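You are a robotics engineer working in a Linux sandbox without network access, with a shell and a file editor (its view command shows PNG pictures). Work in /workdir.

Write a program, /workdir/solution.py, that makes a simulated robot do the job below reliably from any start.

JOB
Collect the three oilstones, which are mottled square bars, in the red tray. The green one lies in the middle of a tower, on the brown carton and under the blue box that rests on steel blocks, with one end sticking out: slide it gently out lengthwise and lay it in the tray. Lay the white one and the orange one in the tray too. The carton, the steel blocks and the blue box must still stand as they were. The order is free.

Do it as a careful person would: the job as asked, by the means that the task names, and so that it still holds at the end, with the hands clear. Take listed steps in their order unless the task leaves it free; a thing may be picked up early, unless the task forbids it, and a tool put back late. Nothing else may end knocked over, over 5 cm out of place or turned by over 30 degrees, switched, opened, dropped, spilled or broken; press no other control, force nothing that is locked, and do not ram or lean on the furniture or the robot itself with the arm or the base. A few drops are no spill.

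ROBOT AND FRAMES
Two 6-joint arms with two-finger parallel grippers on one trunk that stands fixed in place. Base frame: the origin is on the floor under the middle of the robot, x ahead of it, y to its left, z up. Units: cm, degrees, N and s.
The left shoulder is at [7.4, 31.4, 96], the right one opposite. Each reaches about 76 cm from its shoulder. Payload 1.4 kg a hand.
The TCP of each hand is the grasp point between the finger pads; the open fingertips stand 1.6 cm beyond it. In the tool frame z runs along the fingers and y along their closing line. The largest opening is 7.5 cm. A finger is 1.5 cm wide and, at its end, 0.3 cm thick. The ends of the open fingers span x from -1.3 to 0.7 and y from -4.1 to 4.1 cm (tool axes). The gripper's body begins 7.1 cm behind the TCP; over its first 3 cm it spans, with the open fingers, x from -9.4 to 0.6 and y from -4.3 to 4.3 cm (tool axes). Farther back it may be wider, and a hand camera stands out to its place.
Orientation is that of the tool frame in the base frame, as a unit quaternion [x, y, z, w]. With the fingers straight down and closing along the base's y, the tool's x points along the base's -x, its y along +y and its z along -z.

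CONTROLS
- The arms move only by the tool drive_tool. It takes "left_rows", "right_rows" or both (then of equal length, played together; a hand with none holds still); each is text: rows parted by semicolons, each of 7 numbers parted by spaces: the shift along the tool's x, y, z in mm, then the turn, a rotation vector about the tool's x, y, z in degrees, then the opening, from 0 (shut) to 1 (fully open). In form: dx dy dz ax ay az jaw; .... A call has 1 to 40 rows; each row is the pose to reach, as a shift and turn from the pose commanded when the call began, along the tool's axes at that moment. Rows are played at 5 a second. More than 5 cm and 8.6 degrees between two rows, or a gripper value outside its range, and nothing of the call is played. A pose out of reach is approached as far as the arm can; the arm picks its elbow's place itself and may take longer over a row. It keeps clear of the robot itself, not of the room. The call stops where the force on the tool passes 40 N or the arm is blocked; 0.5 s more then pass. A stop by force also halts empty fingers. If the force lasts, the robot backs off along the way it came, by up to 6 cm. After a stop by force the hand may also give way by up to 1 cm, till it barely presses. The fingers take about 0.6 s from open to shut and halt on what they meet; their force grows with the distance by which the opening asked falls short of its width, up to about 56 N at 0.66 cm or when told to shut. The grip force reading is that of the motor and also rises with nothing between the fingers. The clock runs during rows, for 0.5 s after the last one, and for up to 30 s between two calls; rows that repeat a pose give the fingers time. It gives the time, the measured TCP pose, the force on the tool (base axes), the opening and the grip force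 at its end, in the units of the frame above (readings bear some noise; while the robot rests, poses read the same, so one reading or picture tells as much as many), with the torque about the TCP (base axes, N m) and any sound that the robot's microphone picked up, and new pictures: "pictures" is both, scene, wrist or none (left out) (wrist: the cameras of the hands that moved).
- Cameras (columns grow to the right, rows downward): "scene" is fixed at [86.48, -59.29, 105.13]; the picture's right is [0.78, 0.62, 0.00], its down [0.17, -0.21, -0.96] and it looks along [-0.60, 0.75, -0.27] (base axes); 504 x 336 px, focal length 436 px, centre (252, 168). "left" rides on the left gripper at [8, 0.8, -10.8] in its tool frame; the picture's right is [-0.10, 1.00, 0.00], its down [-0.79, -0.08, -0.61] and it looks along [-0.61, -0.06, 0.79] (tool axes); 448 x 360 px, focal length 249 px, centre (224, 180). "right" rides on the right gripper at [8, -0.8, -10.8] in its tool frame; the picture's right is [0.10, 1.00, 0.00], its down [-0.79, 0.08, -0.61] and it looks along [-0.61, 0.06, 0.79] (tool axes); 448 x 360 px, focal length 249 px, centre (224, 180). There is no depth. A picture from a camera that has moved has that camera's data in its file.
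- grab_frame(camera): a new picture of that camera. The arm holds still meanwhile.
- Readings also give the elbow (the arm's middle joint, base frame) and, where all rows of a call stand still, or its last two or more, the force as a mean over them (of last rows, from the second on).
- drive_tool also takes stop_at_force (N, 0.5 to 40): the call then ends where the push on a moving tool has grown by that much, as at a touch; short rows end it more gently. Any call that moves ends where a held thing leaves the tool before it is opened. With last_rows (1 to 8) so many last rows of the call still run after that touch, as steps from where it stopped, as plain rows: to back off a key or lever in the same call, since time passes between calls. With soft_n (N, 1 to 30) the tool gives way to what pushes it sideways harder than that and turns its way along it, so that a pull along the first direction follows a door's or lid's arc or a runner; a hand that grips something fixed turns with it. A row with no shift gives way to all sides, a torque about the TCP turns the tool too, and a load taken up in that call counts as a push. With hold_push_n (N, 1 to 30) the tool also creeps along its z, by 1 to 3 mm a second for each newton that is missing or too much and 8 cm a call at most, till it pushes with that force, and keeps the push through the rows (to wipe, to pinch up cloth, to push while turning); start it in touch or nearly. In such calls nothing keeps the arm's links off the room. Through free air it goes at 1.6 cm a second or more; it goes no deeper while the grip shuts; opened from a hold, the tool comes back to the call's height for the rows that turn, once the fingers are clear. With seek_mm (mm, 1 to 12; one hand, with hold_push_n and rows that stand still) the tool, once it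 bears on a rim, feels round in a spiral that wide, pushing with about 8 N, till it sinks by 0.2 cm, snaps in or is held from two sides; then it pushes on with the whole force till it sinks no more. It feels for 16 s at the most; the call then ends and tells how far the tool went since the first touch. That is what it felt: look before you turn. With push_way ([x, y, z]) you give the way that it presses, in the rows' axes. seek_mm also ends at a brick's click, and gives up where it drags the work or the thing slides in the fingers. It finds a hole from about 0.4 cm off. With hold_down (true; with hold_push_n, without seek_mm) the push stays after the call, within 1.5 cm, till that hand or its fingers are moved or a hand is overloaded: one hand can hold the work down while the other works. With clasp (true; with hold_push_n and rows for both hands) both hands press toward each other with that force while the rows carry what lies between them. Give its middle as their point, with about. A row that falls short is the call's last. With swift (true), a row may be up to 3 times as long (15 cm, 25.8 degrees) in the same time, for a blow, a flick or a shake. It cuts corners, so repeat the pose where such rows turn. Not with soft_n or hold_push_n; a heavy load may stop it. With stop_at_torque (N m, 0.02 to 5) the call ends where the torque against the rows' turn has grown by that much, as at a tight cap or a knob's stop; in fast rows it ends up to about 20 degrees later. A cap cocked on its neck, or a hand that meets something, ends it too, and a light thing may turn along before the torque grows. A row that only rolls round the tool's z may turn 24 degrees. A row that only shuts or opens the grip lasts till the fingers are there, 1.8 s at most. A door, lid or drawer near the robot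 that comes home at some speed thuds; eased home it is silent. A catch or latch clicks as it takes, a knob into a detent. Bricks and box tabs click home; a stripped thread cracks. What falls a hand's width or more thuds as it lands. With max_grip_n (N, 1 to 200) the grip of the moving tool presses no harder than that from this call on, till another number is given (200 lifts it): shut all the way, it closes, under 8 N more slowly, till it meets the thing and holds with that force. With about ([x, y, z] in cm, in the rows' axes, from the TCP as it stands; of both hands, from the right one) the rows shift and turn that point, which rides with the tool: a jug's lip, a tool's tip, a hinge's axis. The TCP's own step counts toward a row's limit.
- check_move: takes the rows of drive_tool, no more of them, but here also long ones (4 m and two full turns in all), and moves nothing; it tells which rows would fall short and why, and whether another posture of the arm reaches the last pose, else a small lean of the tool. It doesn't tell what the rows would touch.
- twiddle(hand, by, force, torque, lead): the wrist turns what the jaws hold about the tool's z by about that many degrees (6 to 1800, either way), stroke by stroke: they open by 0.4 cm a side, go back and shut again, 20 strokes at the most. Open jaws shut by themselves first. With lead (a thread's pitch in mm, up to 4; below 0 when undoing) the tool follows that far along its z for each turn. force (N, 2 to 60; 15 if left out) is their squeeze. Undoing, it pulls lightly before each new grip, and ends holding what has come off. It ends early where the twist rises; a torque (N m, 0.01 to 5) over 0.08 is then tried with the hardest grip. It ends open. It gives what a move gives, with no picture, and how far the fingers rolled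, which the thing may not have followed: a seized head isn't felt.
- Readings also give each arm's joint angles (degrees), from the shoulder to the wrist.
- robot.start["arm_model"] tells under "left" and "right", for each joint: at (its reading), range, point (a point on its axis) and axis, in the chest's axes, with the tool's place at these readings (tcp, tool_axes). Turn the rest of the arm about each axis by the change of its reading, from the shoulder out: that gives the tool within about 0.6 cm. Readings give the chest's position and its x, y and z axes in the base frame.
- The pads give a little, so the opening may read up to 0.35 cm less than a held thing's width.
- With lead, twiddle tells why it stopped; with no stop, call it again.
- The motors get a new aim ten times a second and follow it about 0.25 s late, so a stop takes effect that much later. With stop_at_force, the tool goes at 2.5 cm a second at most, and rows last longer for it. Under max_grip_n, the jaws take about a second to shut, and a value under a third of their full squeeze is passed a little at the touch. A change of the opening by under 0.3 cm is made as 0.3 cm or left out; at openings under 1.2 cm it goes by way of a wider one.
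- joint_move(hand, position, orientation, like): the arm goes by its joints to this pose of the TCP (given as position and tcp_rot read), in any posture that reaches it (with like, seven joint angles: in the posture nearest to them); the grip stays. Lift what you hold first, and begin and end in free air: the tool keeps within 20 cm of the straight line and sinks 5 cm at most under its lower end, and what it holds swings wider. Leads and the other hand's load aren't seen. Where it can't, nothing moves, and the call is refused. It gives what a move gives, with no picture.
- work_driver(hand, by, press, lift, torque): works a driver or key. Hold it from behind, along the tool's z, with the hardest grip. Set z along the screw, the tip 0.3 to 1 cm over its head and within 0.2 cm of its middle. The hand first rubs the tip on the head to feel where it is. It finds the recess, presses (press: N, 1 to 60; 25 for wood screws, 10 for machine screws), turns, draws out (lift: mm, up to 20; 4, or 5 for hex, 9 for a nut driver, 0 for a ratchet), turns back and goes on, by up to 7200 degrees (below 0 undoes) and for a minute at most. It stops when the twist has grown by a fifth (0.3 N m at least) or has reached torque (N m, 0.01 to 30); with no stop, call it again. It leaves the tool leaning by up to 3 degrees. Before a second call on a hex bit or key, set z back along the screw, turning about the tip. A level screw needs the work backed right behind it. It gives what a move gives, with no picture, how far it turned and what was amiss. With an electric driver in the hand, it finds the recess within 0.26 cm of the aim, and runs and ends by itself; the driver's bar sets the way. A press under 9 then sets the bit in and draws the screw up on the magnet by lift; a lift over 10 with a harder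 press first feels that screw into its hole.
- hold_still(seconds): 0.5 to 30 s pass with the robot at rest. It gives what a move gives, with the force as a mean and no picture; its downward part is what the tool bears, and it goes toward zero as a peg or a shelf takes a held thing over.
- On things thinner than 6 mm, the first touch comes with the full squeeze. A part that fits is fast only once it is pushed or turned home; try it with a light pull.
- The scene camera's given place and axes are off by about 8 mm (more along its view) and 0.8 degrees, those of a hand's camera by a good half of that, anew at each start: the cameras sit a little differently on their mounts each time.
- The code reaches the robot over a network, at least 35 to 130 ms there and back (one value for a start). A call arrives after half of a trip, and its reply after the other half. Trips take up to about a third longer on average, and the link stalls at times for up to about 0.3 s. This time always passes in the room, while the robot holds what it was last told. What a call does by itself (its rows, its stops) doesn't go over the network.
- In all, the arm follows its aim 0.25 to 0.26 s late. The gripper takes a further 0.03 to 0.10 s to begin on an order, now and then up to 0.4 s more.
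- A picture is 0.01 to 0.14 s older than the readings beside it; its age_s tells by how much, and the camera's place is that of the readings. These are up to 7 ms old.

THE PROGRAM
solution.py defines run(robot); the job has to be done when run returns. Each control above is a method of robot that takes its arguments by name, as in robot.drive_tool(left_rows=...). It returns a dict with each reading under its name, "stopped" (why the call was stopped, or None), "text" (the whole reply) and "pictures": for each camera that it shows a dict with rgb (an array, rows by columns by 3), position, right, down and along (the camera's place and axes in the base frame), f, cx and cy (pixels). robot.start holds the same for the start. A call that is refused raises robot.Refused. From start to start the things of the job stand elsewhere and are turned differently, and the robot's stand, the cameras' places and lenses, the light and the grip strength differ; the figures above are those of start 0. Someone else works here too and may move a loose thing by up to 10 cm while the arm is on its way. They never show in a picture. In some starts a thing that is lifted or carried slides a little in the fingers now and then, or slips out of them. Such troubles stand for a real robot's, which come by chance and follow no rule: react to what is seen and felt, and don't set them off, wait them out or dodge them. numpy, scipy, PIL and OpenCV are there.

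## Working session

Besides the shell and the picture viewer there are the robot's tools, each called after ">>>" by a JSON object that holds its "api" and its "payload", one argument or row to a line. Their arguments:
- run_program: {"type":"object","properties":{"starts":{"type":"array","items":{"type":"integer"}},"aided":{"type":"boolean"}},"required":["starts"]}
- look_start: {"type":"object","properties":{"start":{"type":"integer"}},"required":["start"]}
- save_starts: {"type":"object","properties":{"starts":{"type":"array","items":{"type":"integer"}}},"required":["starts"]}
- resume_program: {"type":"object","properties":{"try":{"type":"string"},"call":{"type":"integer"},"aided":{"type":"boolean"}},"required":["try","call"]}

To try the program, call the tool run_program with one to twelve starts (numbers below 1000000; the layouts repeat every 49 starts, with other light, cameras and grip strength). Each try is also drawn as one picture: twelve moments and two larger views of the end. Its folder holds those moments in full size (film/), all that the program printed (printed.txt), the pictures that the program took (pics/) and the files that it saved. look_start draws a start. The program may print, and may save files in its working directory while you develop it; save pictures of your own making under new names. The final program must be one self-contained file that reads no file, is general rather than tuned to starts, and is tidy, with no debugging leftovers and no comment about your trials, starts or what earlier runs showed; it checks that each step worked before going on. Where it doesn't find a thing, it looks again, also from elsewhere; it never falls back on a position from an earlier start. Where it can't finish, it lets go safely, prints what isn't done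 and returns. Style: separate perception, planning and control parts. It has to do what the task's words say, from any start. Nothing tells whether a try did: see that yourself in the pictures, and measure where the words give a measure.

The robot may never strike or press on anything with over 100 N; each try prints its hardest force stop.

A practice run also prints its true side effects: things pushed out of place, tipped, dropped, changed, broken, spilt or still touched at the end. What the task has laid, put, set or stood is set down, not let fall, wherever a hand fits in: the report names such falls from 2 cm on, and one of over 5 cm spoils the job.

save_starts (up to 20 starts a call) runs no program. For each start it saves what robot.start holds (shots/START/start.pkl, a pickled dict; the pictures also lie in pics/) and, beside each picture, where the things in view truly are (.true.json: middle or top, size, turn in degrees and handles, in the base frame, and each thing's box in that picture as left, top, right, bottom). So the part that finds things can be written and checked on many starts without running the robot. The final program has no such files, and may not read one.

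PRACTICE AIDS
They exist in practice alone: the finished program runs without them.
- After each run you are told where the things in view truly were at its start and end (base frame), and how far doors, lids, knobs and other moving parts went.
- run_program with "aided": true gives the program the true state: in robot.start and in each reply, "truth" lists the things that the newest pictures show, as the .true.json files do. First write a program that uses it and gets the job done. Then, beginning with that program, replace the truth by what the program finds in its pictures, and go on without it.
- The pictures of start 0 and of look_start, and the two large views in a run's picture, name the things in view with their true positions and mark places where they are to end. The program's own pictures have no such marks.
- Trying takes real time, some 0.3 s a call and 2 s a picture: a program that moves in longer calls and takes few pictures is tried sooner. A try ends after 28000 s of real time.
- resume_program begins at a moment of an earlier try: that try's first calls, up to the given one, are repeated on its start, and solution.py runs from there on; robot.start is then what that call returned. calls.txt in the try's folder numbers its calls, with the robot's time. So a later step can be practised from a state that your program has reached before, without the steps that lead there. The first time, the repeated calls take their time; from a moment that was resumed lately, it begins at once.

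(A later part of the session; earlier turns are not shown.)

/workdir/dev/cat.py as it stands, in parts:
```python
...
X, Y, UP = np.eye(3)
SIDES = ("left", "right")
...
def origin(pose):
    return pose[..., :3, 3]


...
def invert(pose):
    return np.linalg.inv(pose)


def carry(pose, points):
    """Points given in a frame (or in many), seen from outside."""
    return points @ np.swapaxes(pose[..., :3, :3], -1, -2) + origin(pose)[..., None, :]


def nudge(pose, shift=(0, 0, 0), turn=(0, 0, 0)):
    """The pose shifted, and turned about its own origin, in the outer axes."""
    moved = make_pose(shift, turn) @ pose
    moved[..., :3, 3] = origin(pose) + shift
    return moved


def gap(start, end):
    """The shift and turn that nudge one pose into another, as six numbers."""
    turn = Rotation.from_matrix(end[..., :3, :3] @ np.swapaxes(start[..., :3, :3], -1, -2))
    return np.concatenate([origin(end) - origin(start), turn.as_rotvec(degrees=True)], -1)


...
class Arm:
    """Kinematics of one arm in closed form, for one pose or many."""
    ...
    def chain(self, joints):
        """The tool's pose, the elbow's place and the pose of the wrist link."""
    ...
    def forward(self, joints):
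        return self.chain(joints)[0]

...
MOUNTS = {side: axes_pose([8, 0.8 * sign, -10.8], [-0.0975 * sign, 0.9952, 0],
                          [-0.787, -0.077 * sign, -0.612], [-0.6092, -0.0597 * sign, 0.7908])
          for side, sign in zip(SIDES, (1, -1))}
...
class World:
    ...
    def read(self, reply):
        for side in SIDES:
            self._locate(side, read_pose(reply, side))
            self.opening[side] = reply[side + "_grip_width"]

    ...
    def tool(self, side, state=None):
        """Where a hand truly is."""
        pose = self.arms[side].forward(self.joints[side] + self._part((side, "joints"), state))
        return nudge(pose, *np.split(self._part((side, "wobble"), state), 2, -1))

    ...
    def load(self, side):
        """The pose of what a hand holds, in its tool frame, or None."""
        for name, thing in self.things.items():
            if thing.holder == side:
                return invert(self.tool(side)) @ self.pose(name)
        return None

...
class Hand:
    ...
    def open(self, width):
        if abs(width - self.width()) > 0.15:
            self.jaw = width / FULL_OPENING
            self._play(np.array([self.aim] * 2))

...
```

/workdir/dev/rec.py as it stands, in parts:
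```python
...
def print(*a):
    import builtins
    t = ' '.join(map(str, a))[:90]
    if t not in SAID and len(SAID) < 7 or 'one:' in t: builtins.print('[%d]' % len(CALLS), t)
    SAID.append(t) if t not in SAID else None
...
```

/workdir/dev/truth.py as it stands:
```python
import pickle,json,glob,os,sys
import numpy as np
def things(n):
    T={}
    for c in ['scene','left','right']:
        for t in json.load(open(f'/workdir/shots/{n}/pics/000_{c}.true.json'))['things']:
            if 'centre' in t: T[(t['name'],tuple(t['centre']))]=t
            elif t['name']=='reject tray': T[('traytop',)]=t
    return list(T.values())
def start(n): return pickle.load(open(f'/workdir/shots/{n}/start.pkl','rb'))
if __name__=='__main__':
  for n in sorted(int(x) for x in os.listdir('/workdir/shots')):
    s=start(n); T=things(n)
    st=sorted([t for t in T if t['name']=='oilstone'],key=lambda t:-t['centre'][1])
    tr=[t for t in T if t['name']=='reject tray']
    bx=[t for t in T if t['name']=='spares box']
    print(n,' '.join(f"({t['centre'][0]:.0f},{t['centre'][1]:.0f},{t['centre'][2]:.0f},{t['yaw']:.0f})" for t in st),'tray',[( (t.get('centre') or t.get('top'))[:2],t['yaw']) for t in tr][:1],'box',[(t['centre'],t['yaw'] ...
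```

```bash
cd /workdir && python3 - <<'EOF'
import pickle,numpy as np
s,C,S,E=pickle.load(open('/workdir/runs/016_start36/log.pkl','rb'))
for i in range(83,95):
    n,k,r=C[i]
    if n!='drive_tool': continue
    g=[t for t in r.get('truth',[]) if t['name']=='oilstone' and t['centre'][2]>75]
    print(i+1,round(r['time_s'],1),np.round(r['right_position'],1),r['right_grip_width'],r['right_grasp_force'],np.round(r['right_ft_force'],1),[(t['centre'],t['yaw'],t['tilt']) for t in g])
print(C[91][2]['text'][:400])
for i in range(95,238):
    g=[(t['centre'],t['yaw'],t['tilt']) for t in C[i][2].get('truth',[]) if t['name']=='oilstone' and t['centre'][1]>-8]
    if g and (i==95 or np.linalg.norm(np.subtract(g[0][0],last))>0.7): print(i+1,g); last=g[0][0]
    elif i==95: last=np.zeros(3)
EOF
grep -l "left the tool" runs/01[2356]_*/notes.txt | while read f; do echo -n "$(basename $(dirname $f)): "; grep -E "PICK|left the tool|slipped" $f | grep -B1 -E "left the tool|slipped" | grep PICK | cut -d' ' -f3-9 | tr '\n' ';'; echo; done; ls runs | grep -cE "^01[2356]_"
```

```text
84 163.7 [51.8  7.7 83.4] 3.4 0.1 [-1.3 -1.1  0.6] [([52.5, 12.6, 82.2], -90.0, 0)]
85 164.8 [51.8  7.7 83.4] 2.69 0.1 [-4.5 -1.6 -0.2] [([52.3, 12.6, 82.2], -92.0, 0)]
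86 166.0 [51.8  7.7 83.4] 2.45 60.6 [2.8 0.5 1.8] [([52.2, 12.6, 82.3], -92.0, 0)]
88 167.9 [51.7  6.8 83.5] 2.45 59.6 [ 8.5  4.8 -3.2] [([51.9, 11.9, 82.3], -91.0, 1)]
89 169.1 [51.7  5.7 83.5] 2.45 59.3 [ 6.8  3.5 -3.1] [([51.9, 10.8, 82.3], -91.0, 1)]
90 170.2 [51.6  4.7 83.5] 2.45 60.1 [ 7.3  3.9 -1.9] [([51.7, 9.8, 82.3], -91.0, 1)]
91 171.6 [51.8  3.3 83.5] 2.45 60.6 [ 7.4  2.9 -2.7] [([52.0, 8.4, 82.3], -91.0, 0)]
92 173.2 [52.3  2.2 85. ] 0.0 45.8 [0.7 1.4 0.4] [([51.7, 5.4, 77.0], -86.0, 65)]
93 174.4 [52.2  2.2 85. ] 4.42 0.0 [-1.6 -0.4 -0.6] [([51.7, 5.4, 77.0], -85.0, 65)]
94 175.9 [52.4 -2.9 84.9] 4.42 0.1 [ 6.1  2.1 -1. ] [([51.7, 5.4, 77.0], -85.0, 65)]
95 181.0 [38.1  4.6 96.6] 4.42 0.0 [-1.3 -2.2 -1.4] [([51.7, 5.4, 77.0], -85.0, 65)]
time_s: 173.2
left_position: [24.59, 45.39, 98.67]
left_tcp_rot: [-0.319, 0.948, 0.006, 0.005]
left_ft_force: [-0.4, 0.0, -1.0]
left_wrist_torque: [0.02, -0.07, 0.01]
left_grip_width: 7.51
left_grasp_force: 0.0
left_joint angles: [-39.0, 2.1, 0.0, 100.8, 76.3, 90.5, -1.8]
left_elbow: [8.29, 31.9, 122.4]
right_position: [52.34, 2.15, 85.05]
right_tcp_rot: [-0.625, 0.636, 0.319, 0.322]
right_ft_forc
96 [([51.7, 5.4, 77.0], -85.0, 65)]
103 [([52.5, 7.4, 77.0], -84.0, 90)]
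123 [([54.0, 7.8, 77.1], -172.0, 90)]
128 [([53.2, 7.8, 77.0], 5.0, 90)]
206 [([45.7, 6.9, 72.2], 6.0, 90)]
220 [([46.0, 5.3, 72.2], -10.0, 90)]
222 [([46.0, 5.1, 77.2], -11.0, 90)]
012_start22: green R s5 t49 cost 9.2;
012_start26: orange L s5 t49 r20 o6 cost;
012_start4: orange R s2 t33 cost 7.2;
012_start44: white L s2 t39 r20 g-30 o6;
012_start6: white L s2 t24 o6 cost 6.6;
013_start26: white L s5 t49 r20 o6 cost;
013_start45: white L s3 t49 cost 8.5;white L s3 t49 cost 8.6;
015_start15: orange R s2 t33 cost 7.4;green R s2 t39 cost 6.5;
015_start21: green L s2 t24 cost 5.9;
015_start7: green L s5 t44 cost 8.8;
016_start36: green R s5.2 t49 cost 10.4;
016_start37: first loose L s5.2 t49 r-11 o6;
40
```

View /workdir/runs/016_start36/film.png

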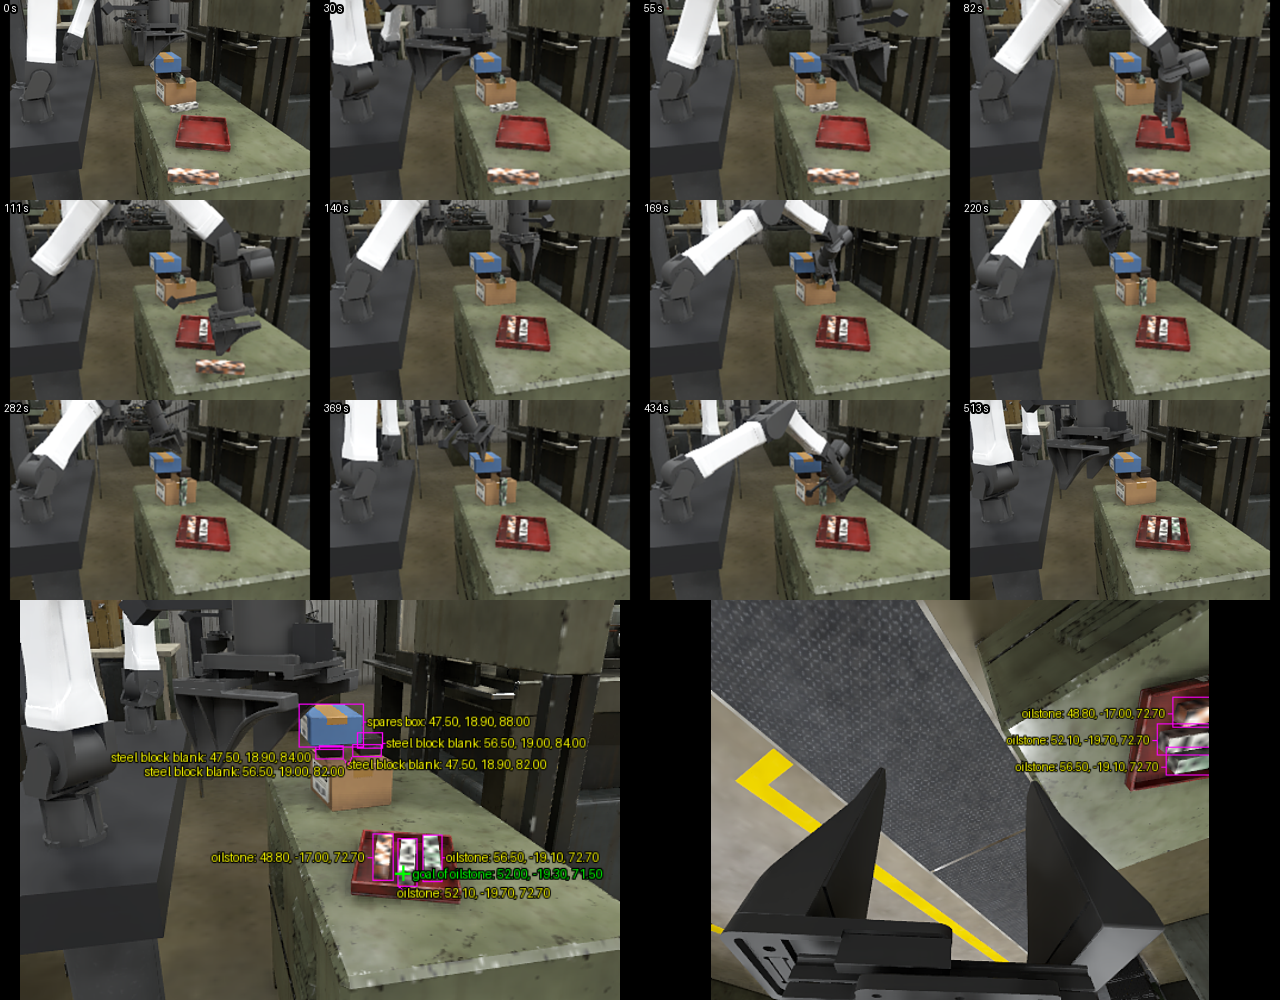

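```bash
cd /workdir; ls /tmp/meas | wc -l; cat /tmp/ma.txt /tmp/mb.txt | tail -3
```

```text
24
```

```bash
cd /workdir && export OMP_NUM_THREADS=1 OPENBLAS_NUM_THREADS=1; cat > dev/t_model.py <<'EOF'
exec(open('/workdir/dev/pt.py').read())
from scipy.optimize import minimize
from scipy.linalg import block_diag
D=[]
for f in sorted(glob.glob('/tmp/meas/*.pkl')):
    arms,M=pickle.load(open(f,'rb'))
    for side in SIDES:
        arm=Arm.__new__(Arm); arm.__dict__=arms[side]; L=[m for m in M if m['side']==side and m['obs']]
        x0=np.r_[L[-1]['je'],L[-1]['mount'],np.zeros(6)]; looks=[]
        for m in L:
            X_=x0+np.vstack([np.zeros(18),1e-3*np.eye(18)]); tool=nudge(arm.forward(m['q']+X_[:,:6]),X_[:,12:15],X_[:,15:]); cam=tool@nudge(MOUNTS[side],X_[:,6:9],X_[:,9:12])
            Js,rs,Rs=[],[],[]
            for n,P,frame,N in m['obs']:
                g=gap(frame,invert(cam)@(tool if P is None else P))*np.r_[1,1,1,[np.pi/180]*3]
                C=np.linalg.inv(N[:6,:6]+np.diag([1/25]*3+[10]*3)); J=(g[1:]-g[0]).T/1e-3
                R=invert(cam[0])[:3,:3]; up=R@UP; S=block_diag(0.04**2*np.eye(3),np.outer(up,up)*np.radians(0.35)**2)*(P is not None)
                if n not in('tray','carton','box','fingers'): S=S+block_diag(0.08**2*np.eye(3),0*np.eye(3))
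                Js.append(J); rs.append(C@N[:6,6]-g[0]+J@x0); Rs.append(C+S)
            J,r,R=np.vstack(Js),np.concatenate(rs),block_diag(*Rs); W=np.linalg.inv(R)
            qq=m['q']+x0[:6]+np.vstack([np.zeros(6),np.eye(6)]); T,el,link=arm.chain(qq)
            tau=lambda z:np.degrees(z[1:]-z[0])
            th=tau(carry(T,np.array([[-3.5,0,-11.]]))[:,0,2]); tw=tau(origin(link)[:,2]); te=tau(el[:,2])
            tl=np.zeros(6) if m['load'] is None else tau(origin(T@m['load'])[:,2])
            looks.append(dict(A=J.T@W@J,b=J.T@W@r,c=r@W@r,q=m['q'],th=th,tw=tw,te=te,tl=tl,k=m['k'],n=len(r)))
        D.append((f[10:-4],side,looks))
pickle.dump(D,open('/tmp/D.pkl','wb'))
EOF
python3 dev/t_model.py; cat > dev/t_model2.py <<'EOF'
import pickle,numpy as np,sys
from scipy.optimize import minimize
np.set_printoptions(precision=2,suppress=True,linewidth=170)
D=pickle.load(open('/tmp/D.pkl','rb'))
JS=np.array([.7,1,1.4,2.2,2.2,2.2]); MS=np.array([.5,.35,.6,.6,.6,.6])
def stats(feat,wob,scale=1.0):
    """wob: 12 sds (joint, cartesian); gives per-arm information over [joints, mount, features]"""
    out=[]
    for run,side,L in D:
        A=np.array([l['A'] for l in L])*scale; b=np.array([l['b'] for l in L])*scale; c=np.array([l['c'] for l in L])*scale
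        B=np.zeros((18,12)); B[:6,:6]=np.diag(wob[:6]); B[12:,6:]=np.diag(wob[6:])
        K=np.eye(12)+B.T@A@B; Ki=np.linalg.inv(K); AB=A@B; bb=b@B
        A2=A-AB@Ki@AB.transpose(0,2,1); b2=b-(AB@Ki@bb[...,None])[...,0]; c2=c-np.einsum('ni,nij,nj->n',bb,Ki,bb)+np.linalg.slogdet(K)[1]-np.log(scale)*np.array([l['n'] for l in L])
        F=np.array([feat(l,side) for l in L]); G=np.zeros((len(L),18,12+F.shape[2])); G[:,:12,:12]=np.eye(12); G[:,:6,12:]=F
        out.append(((G.transpose(0,2,1)@A2@G).sum(0),(b2[:,None]@G)[:,0].sum(0),c2.sum()))
    return out
def nll(S,sd,common=False):
    tot=0; n=len(S[0][1]); Ac=np.zeros((n,n)); bc=np.zeros(n)
    for A,b,c in S:
        K=np.eye(n)+sd[:,None]*A*sd; Ki=np.linalg.inv(K); tot+=c-(b*sd)@Ki@(b*sd)+np.linalg.slogdet(K)[1]
        Ac+=A-(A*sd)@Ki@(A*sd).T; bc+=b-(A*sd)@Ki@(b*sd)
    if common:
        K=Ac[12:,12:]+np.eye(n-12)/9; mu=np.linalg.solve(K,bc[12:]); return tot-mu@bc[12:],mu,np.sqrt(np.diag(np.linalg.inv(K)))
    return tot
none=lambda l,s:np.zeros((6,0)); W0=np.r_[np.zeros(6),[.15]*3,[.35]*3]
grav=lambda l:l['th']+0.8*l['tw']+0.5*l['te']+0.15*l['tl']
FE={'none':none,'torque':lambda l,s:np.diag(grav(l)/[1,50,30,10,10,3]),'sign':lambda l,s:np.diag(np.tanh(grav(l)/1.0)),
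    'scale':lambda l,s:np.diag((l['q']-[0,45,70,50,90,0])/57.3),'load':lambda l,s:np.diag(l['tl']/[1,50,30,20,20,5]),
    'sin2':lambda l,s:np.hstack([np.diag(np.sin(np.radians(2*l['q']))),np.diag(np.cos(np.radians(2*l['q'])))])}
if __name__=='__main__':
    base=nll(stats(none,W0),np.r_[JS,MS])
    for name,f in list(FE.items())[1:]:
        S=stats(f,W0); m=len(S[0][1])-12
        r=minimize(lambda p:nll(S,np.r_[JS,MS,np.resize(np.abs(p),m)],True)[0],np.full(6,.3),method='L-BFGS-B',options=dict(maxiter=25))
        t,mu,sd=nll(S,np.r_[JS,MS,np.resize(np.abs(r.x),m)],True); print(name,'gain %.0f'%(base-t),'per-run sd',np.abs(r.x),'common',mu,'+-',sd)
    r=minimize(lambda p:nll(stats(none,np.abs(p[:12]),np.exp(p[12])),np.r_[JS,MS]),np.r_[[.15]*6,[.1]*6,0],method='L-BFGS-B',options=dict(maxiter=15)); print('wobble gain %.0f'%(base-r.fun),np.abs(r.x[:12]),np.exp(r.x[12]))
EOF
time python3 dev/t_model2.py
```

```text
torque gain 1119 per-run sd [0.3  0.43 0.24 0.48 1.01 0.56] common [ 0.   -0.37  0.29 -0.67 -1.06 -0.17] +- [3.   0.07 0.06 0.09 0.18 0.21]
sign gain 528 per-run sd [0.3  0.82 1.27 0.19 0.26 0.37] common [ 0.    0.43 -0.21 -0.3  -0.24 -0.23] +- [3.   0.19 0.28 0.05 0.04 0.09]
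scale gain 2930 per-run sd [0.87 0.62 0.21 0.28 0.47 0.13] common [-0.31  0.48 -0.1  -0.43 -0.89 -0.03] +- [0.13 0.1  0.05 0.06 0.09 0.03]
load gain 118 per-run sd [0.3  0.   0.1  0.25 0.83 0.  ] common [ 0.    0.02 -0.07 -0.32 -0.47 -0.03] +- [3.   0.04 0.06 0.11 0.18 0.17]
sin2 gain 3119 per-run sd [0.5  0.31 0.17 0.26 0.33 0.2 ] common [-0.04 -0.2   0.02 -0.17  0.48  0.    0.21 -0.34 -0.07  0.24 -0.22  0.05] +- [0.09 0.07 0.04 0.06 0.06 0.05 0.09 0.05 0.05 0.05 0.09 0.04]
wobble gain 5628 [0.12 0.24 0.01 0.01 0.06 0.12 0.39 0.41 0.18 0.29 0.24 0.23] 2.2047462306122956
real	0m3.845s
user	0m3.732s
sys	0m0.050s
```

```bash
cd /workdir && export OMP_NUM_THREADS=1 OPENBLAS_NUM_THREADS=1; sed -i "s/k=m\['k'\],n=len(r))/k=m['k'],n=len(r),T=T[0],el=el[0],link=link[0],base=arm.base)/" dev/t_model.py && python3 dev/t_model.py && sed -i 's/G\[:,:6,12:\]=F/G[:,:F.shape[1],12:]=F/' dev/t_model2.py && cat > dev/t_model3.py <<'EOF'
import sys; sys.path.insert(0,'/workdir/dev')
from t_model2 import *
def cart(sh,tu=None): return np.vstack([np.zeros((12,np.shape(sh)[1])),sh,np.zeros_like(sh) if tu is None else tu])
def jn(F): return np.vstack([F,np.zeros((12,F.shape[1]))])
u=lambda v:v/np.linalg.norm(v)
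G={k:(lambda f:lambda l,s:jn(f(l,s)))(f) for k,f in FE.items() if k!='none'}
G['shift']=lambda l,s:cart(np.eye(3))
G['tilt']=lambda l,s:cart(np.cross(np.radians(np.eye(3)),l['T'][:3,3]-l['base']).T[:,:2],np.eye(3)[:,:2])
G['len']=lambda l,s:cart(np.c_[u(l['el']-l['base']),u(l['link'][:3,3]-l['el']),l['link'][:3,:3],l['T'][:3,:3]])
G['twist']=lambda l,s:cart(np.c_[np.cross(np.radians(u(l['link'][:3,3]-l['el'])),l['T'][:3,3]-l['el']),np.cross(np.radians(l['link'][:3,0]),l['T'][:3,3]-l['link'][:3,3])],np.c_[u(l['link'][:3,3]-l['el']),l['link'][:3,0]])
G['sin1']=lambda l,s:jn(np.hstack([np.diag(np.sin(np.radians(l['q']))),np.diag(np.cos(np.radians(l['q'])))]))
def fit(names,W,scale):
    S=stats(lambda l,s:np.hstack([G[n](l,s) for n in names]),W,scale); m=len(S[0][1])-12
    r=minimize(lambda p:nll(S,np.r_[JS,MS,np.abs(p)],True)[0],np.full(m,.3),method='L-BFGS-B',options=dict(maxiter=25))
    return (*nll(S,np.r_[JS,MS,np.abs(r.x)],True),np.abs(r.x))
chosen=[]; W=W0; scale=1.5; base=nll(stats(none,W0),np.r_[JS,MS])
for it in range(4):
    res={n:fit(chosen+[n],W,scale) for n in G if n not in chosen}
    print({n:round(base-r[0]) for n,r in res.items()}); best=min(res,key=lambda n:res[n][0]); chosen.append(best); t,mu,sd,ps=res[best]
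    f=lambda l,s:np.hstack([G[n](l,s) for n in chosen])
    r=minimize(lambda p:nll(stats(f,np.abs(p[:12]),np.exp(p[12])),np.r_[JS,MS,ps],True)[0],np.r_[W+.03,np.log(scale)],method='L-BFGS-B',options=dict(maxiter=8)); W=np.abs(r.x[:12]); scale=np.exp(r.x[12])
    print(chosen,'\n sd',ps,'\n mu',mu,'\n wob',W,'scale %.1f gain %.0f'%(scale,base-r.fun),flush=True)
EOF
time python3 dev/t_model3.py
```

```text
{'torque': 2853, 'sign': 2158, 'scale': 4875, 'load': 1699, 'sin2': 5135, 'shift': 5299, 'tilt': 2987, 'len': 5417, 'twist': 1975, 'sin1': 5075}
['len'] 
 sd [0.19 0.26 0.31 0.48 0.39 0.17 0.11 0.38] 
 mu [ 0.13 -0.02  0.03  0.06 -0.21  0.16  0.03 -0.65] 
 wob [0.13 0.11 0.01 0.   0.01 0.02 0.13 0.38 0.12 0.32 0.19 0.24] scale 2.2 gain 7400
{'torque': 7629, 'sign': 7539, 'scale': 7747, 'load': 7435, 'sin2': 7805, 'shift': 8410, 'tilt': 7817, 'twist': 7469, 'sin1': 7809}
['len', 'shift'] 
 sd [0.35 0.15 0.02 0.29 0.23 0.09 0.05 0.09 0.93 0.24 0.02] 
 mu [ 0.13 -0.15 -0.1  -0.05 -0.24  0.2  -0.01 -0.57  0.22  0.13 -0.23] 
 wob [0.14 0.04 0.   0.02 0.01 0.05 0.08 0.08 0.13 0.3  0.21 0.23] scale 2.2 gain 9031
{'torque': 9276, 'sign': 9193, 'scale': 9297, 'load': 9074, 'sin2': 9388, 'tilt': 9518, 'twist': 9124, 'sin1': 9358}
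['len', 'shift', 'tilt'] 
 sd [0.31 0.21 0.   0.31 0.24 0.1  0.07 0.15 0.99 0.26 0.18 0.18 0.29] 
 mu [-0.02 -0.11 -0.03 -0.15 -0.2   0.18  0.   -0.69  0.3   0.16 -0.22 -0.2  -0.59] 
 wob [0.13 0.05 0.   0.01 0.01 0.06 0.08 0.06 0.08 0.2  0.21 0.21] scale 2.2 gain 9660
{'torque': 10016, 'sign': 9880, 'scale': 10019, 'load': 9702, 'sin2': 10104, 'twist': 9709, 'sin1': 10092}
['len', 'shift', 'tilt', 'sin2'] 
 sd [0.33 0.18 0.   0.33 0.23 0.1  0.07 0.13 0.99 0.25 0.17 0.16 0.27 0.15 0.15 0.07 0.18 0.04 0.1  0.15 0.07 0.06 0.06 0.   0.13] 
 mu [-0.14 -0.09 -0.03 -0.19 -0.03  0.18 -0.   -0.56  0.28  0.19 -0.36 -0.23 -0.7   0.08  0.03 -0.    0.03  0.25 -0.04  0.14 -0.25 -0.07  0.13 -0.01  0.06] 
 wob [0.11 0.05 0.   0.   0.   0.05 0.08 0.05 0.06 0.18 0.15 0.16] scale 2.2 gain 10172
real	1m7.236s
user	1m5.779s
sys	0m0.269s
```

```bash
cd /workdir && export OMP_NUM_THREADS=1 OPENBLAS_NUM_THREADS=1; sed -i "s/k=m\['k'\],n=len(r),/k=m['k'],n=len(r),names=[o[0] for o in m['obs']],Jq=gap(T[0],T[1:]).T,/" dev/t_model.py && python3 dev/t_model.py && cat > dev/t_model4.py <<'EOF'
import sys; sys.path.insert(0,'/workdir/dev')
exec(open('/workdir/dev/t_model3.py').read().split('def fit')[0])
G['flange']=lambda l,s:cart(l['T'][:3,:3])
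G['wob']=lambda l,s:cart(np.eye(3,6),np.eye(3,6,3))
def run(parts,W,decay,scale=1.0,show=False):
    tot=0; jumps=[]; names=['wob','shift']+list(parts); sd=np.concatenate([JS,MS,W,[1,.3,.3]]+[parts[n][0] for n in parts]); mu=np.concatenate([np.zeros(21)]+[parts[n][1] for n in parts])
    for r,side,L in D:
        x=mu.copy(); P=np.diag(sd**2); q=L[0]['q']
        for i,l in enumerate(L):
            keep=np.exp(-np.abs(l['q']-q).max()/decay); q=l['q']; s=slice(12,18); x[s]*=keep; P[s]*=keep; P[:,s]*=keep; P[s,s]+=np.diag(W**2)*(1-keep**2)
            H=np.hstack([np.eye(18,12)]+[G[n](l,side) for n in names]); A=H.T@l['A']@H*scale; b=l['b']@H*scale; g=b-A@x
            K=np.eye(len(x))+P@A; P2=np.linalg.solve(K,P); d=P2@g; su=d@(g-A@d)
            tot+=min(l['c']*scale-2*b@x+x@A@x-g@d,l['n']*3+40)+np.linalg.slogdet(K)[1]; x=x+d; P=(P2+P2.T)/2
            e=H@d; c=l['Jq']@e[:6]+e[12:]; c[:3]-=d[18:21]
            if i>2: jumps.append((np.linalg.norm(c[:3]),su,'carton' in l['names'] and 'tray' not in l['names']))
    J=np.array(jumps); t=J[J[:,2]>0]
    if show: print('nll %.0f'%tot,'jump all',np.percentile(J[:,0],[50,90,99]),'tower',np.percentile(t[:,0],[50,90,99]),'surprise',np.percentile(J[:,1],[50,90,99]),flush=True)
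    return tot
W=W0[6:]
run({},W,40,show=True); run({},W*2,40,show=True); run({},W*2,100,show=True); run({},W*3,200,show=True)
tilt=([.3,.5],[0,0]); fl=([.2,.15,.5],[0,0,0]); sc=([.5,.5,.3,.4,.6,.2],np.zeros(6))
run({'tilt':tilt},W,40,show=True); run({'flange':fl},W,40,show=True); run({'scale':sc},W,40,show=True); run({'tilt':tilt,'flange':fl},W,40,show=True); run({'tilt':tilt,'flange':fl,'scale':sc},W,40,show=True)
run({'tilt':([.2,.3],[-.2,-.6]),'flange':([.15,.1,.2],[.1,0,-.6])},W,40,show=True)
run({'tilt':tilt,'flange':fl},W*[1.7,1.7,1.7,1.2,1.2,1.2],100,show=True)
EOF
time python3 dev/t_model4.py
```

```text
nll 18756 jump all [0.16 0.42 0.86] tower [0.19 0.5  1.03] surprise [ 2.91  9.18 27.28]
nll 19369 jump all [0.2  0.5  0.97] tower [0.21 0.57 1.07] surprise [ 1.49  4.21 14.63]
nll 18928 jump all [0.18 0.48 0.87] tower [0.18 0.52 1.07] surprise [ 1.83  5.21 18.17]
nll 19451 jump all [0.2  0.52 0.94] tower [0.17 0.55 1.15] surprise [ 1.61  4.4  14.5 ]
nll 18413 jump all [0.16 0.42 0.78] tower [0.18 0.47 1.02] surprise [ 2.56  8.25 27.15]
nll 17652 jump all [0.14 0.36 0.8 ] tower [0.14 0.38 1.  ] surprise [ 1.93  6.33 20.87]
nll 18262 jump all [0.15 0.37 0.77] tower [0.16 0.4  0.92] surprise [ 2.53  7.19 21.01]
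nll 17449 jump all [0.14 0.34 0.66] tower [0.14 0.35 0.98] surprise [ 1.71  5.32 20.29]
nll 17480 jump all [0.14 0.33 0.75] tower [0.13 0.35 0.74] surprise [ 1.66  4.75 18.7 ]
nll 17211 jump all [0.13 0.3  0.6 ] tower [0.13 0.32 0.66] surprise [ 1.66  5.09 20.52]
nll 17729 jump all [0.15 0.35 0.79] tower [0.15 0.35 0.97] surprise [ 1.53  4.56 17.29]
real	0m1.212s
user	0m1.156s
sys	0m0.025s
```

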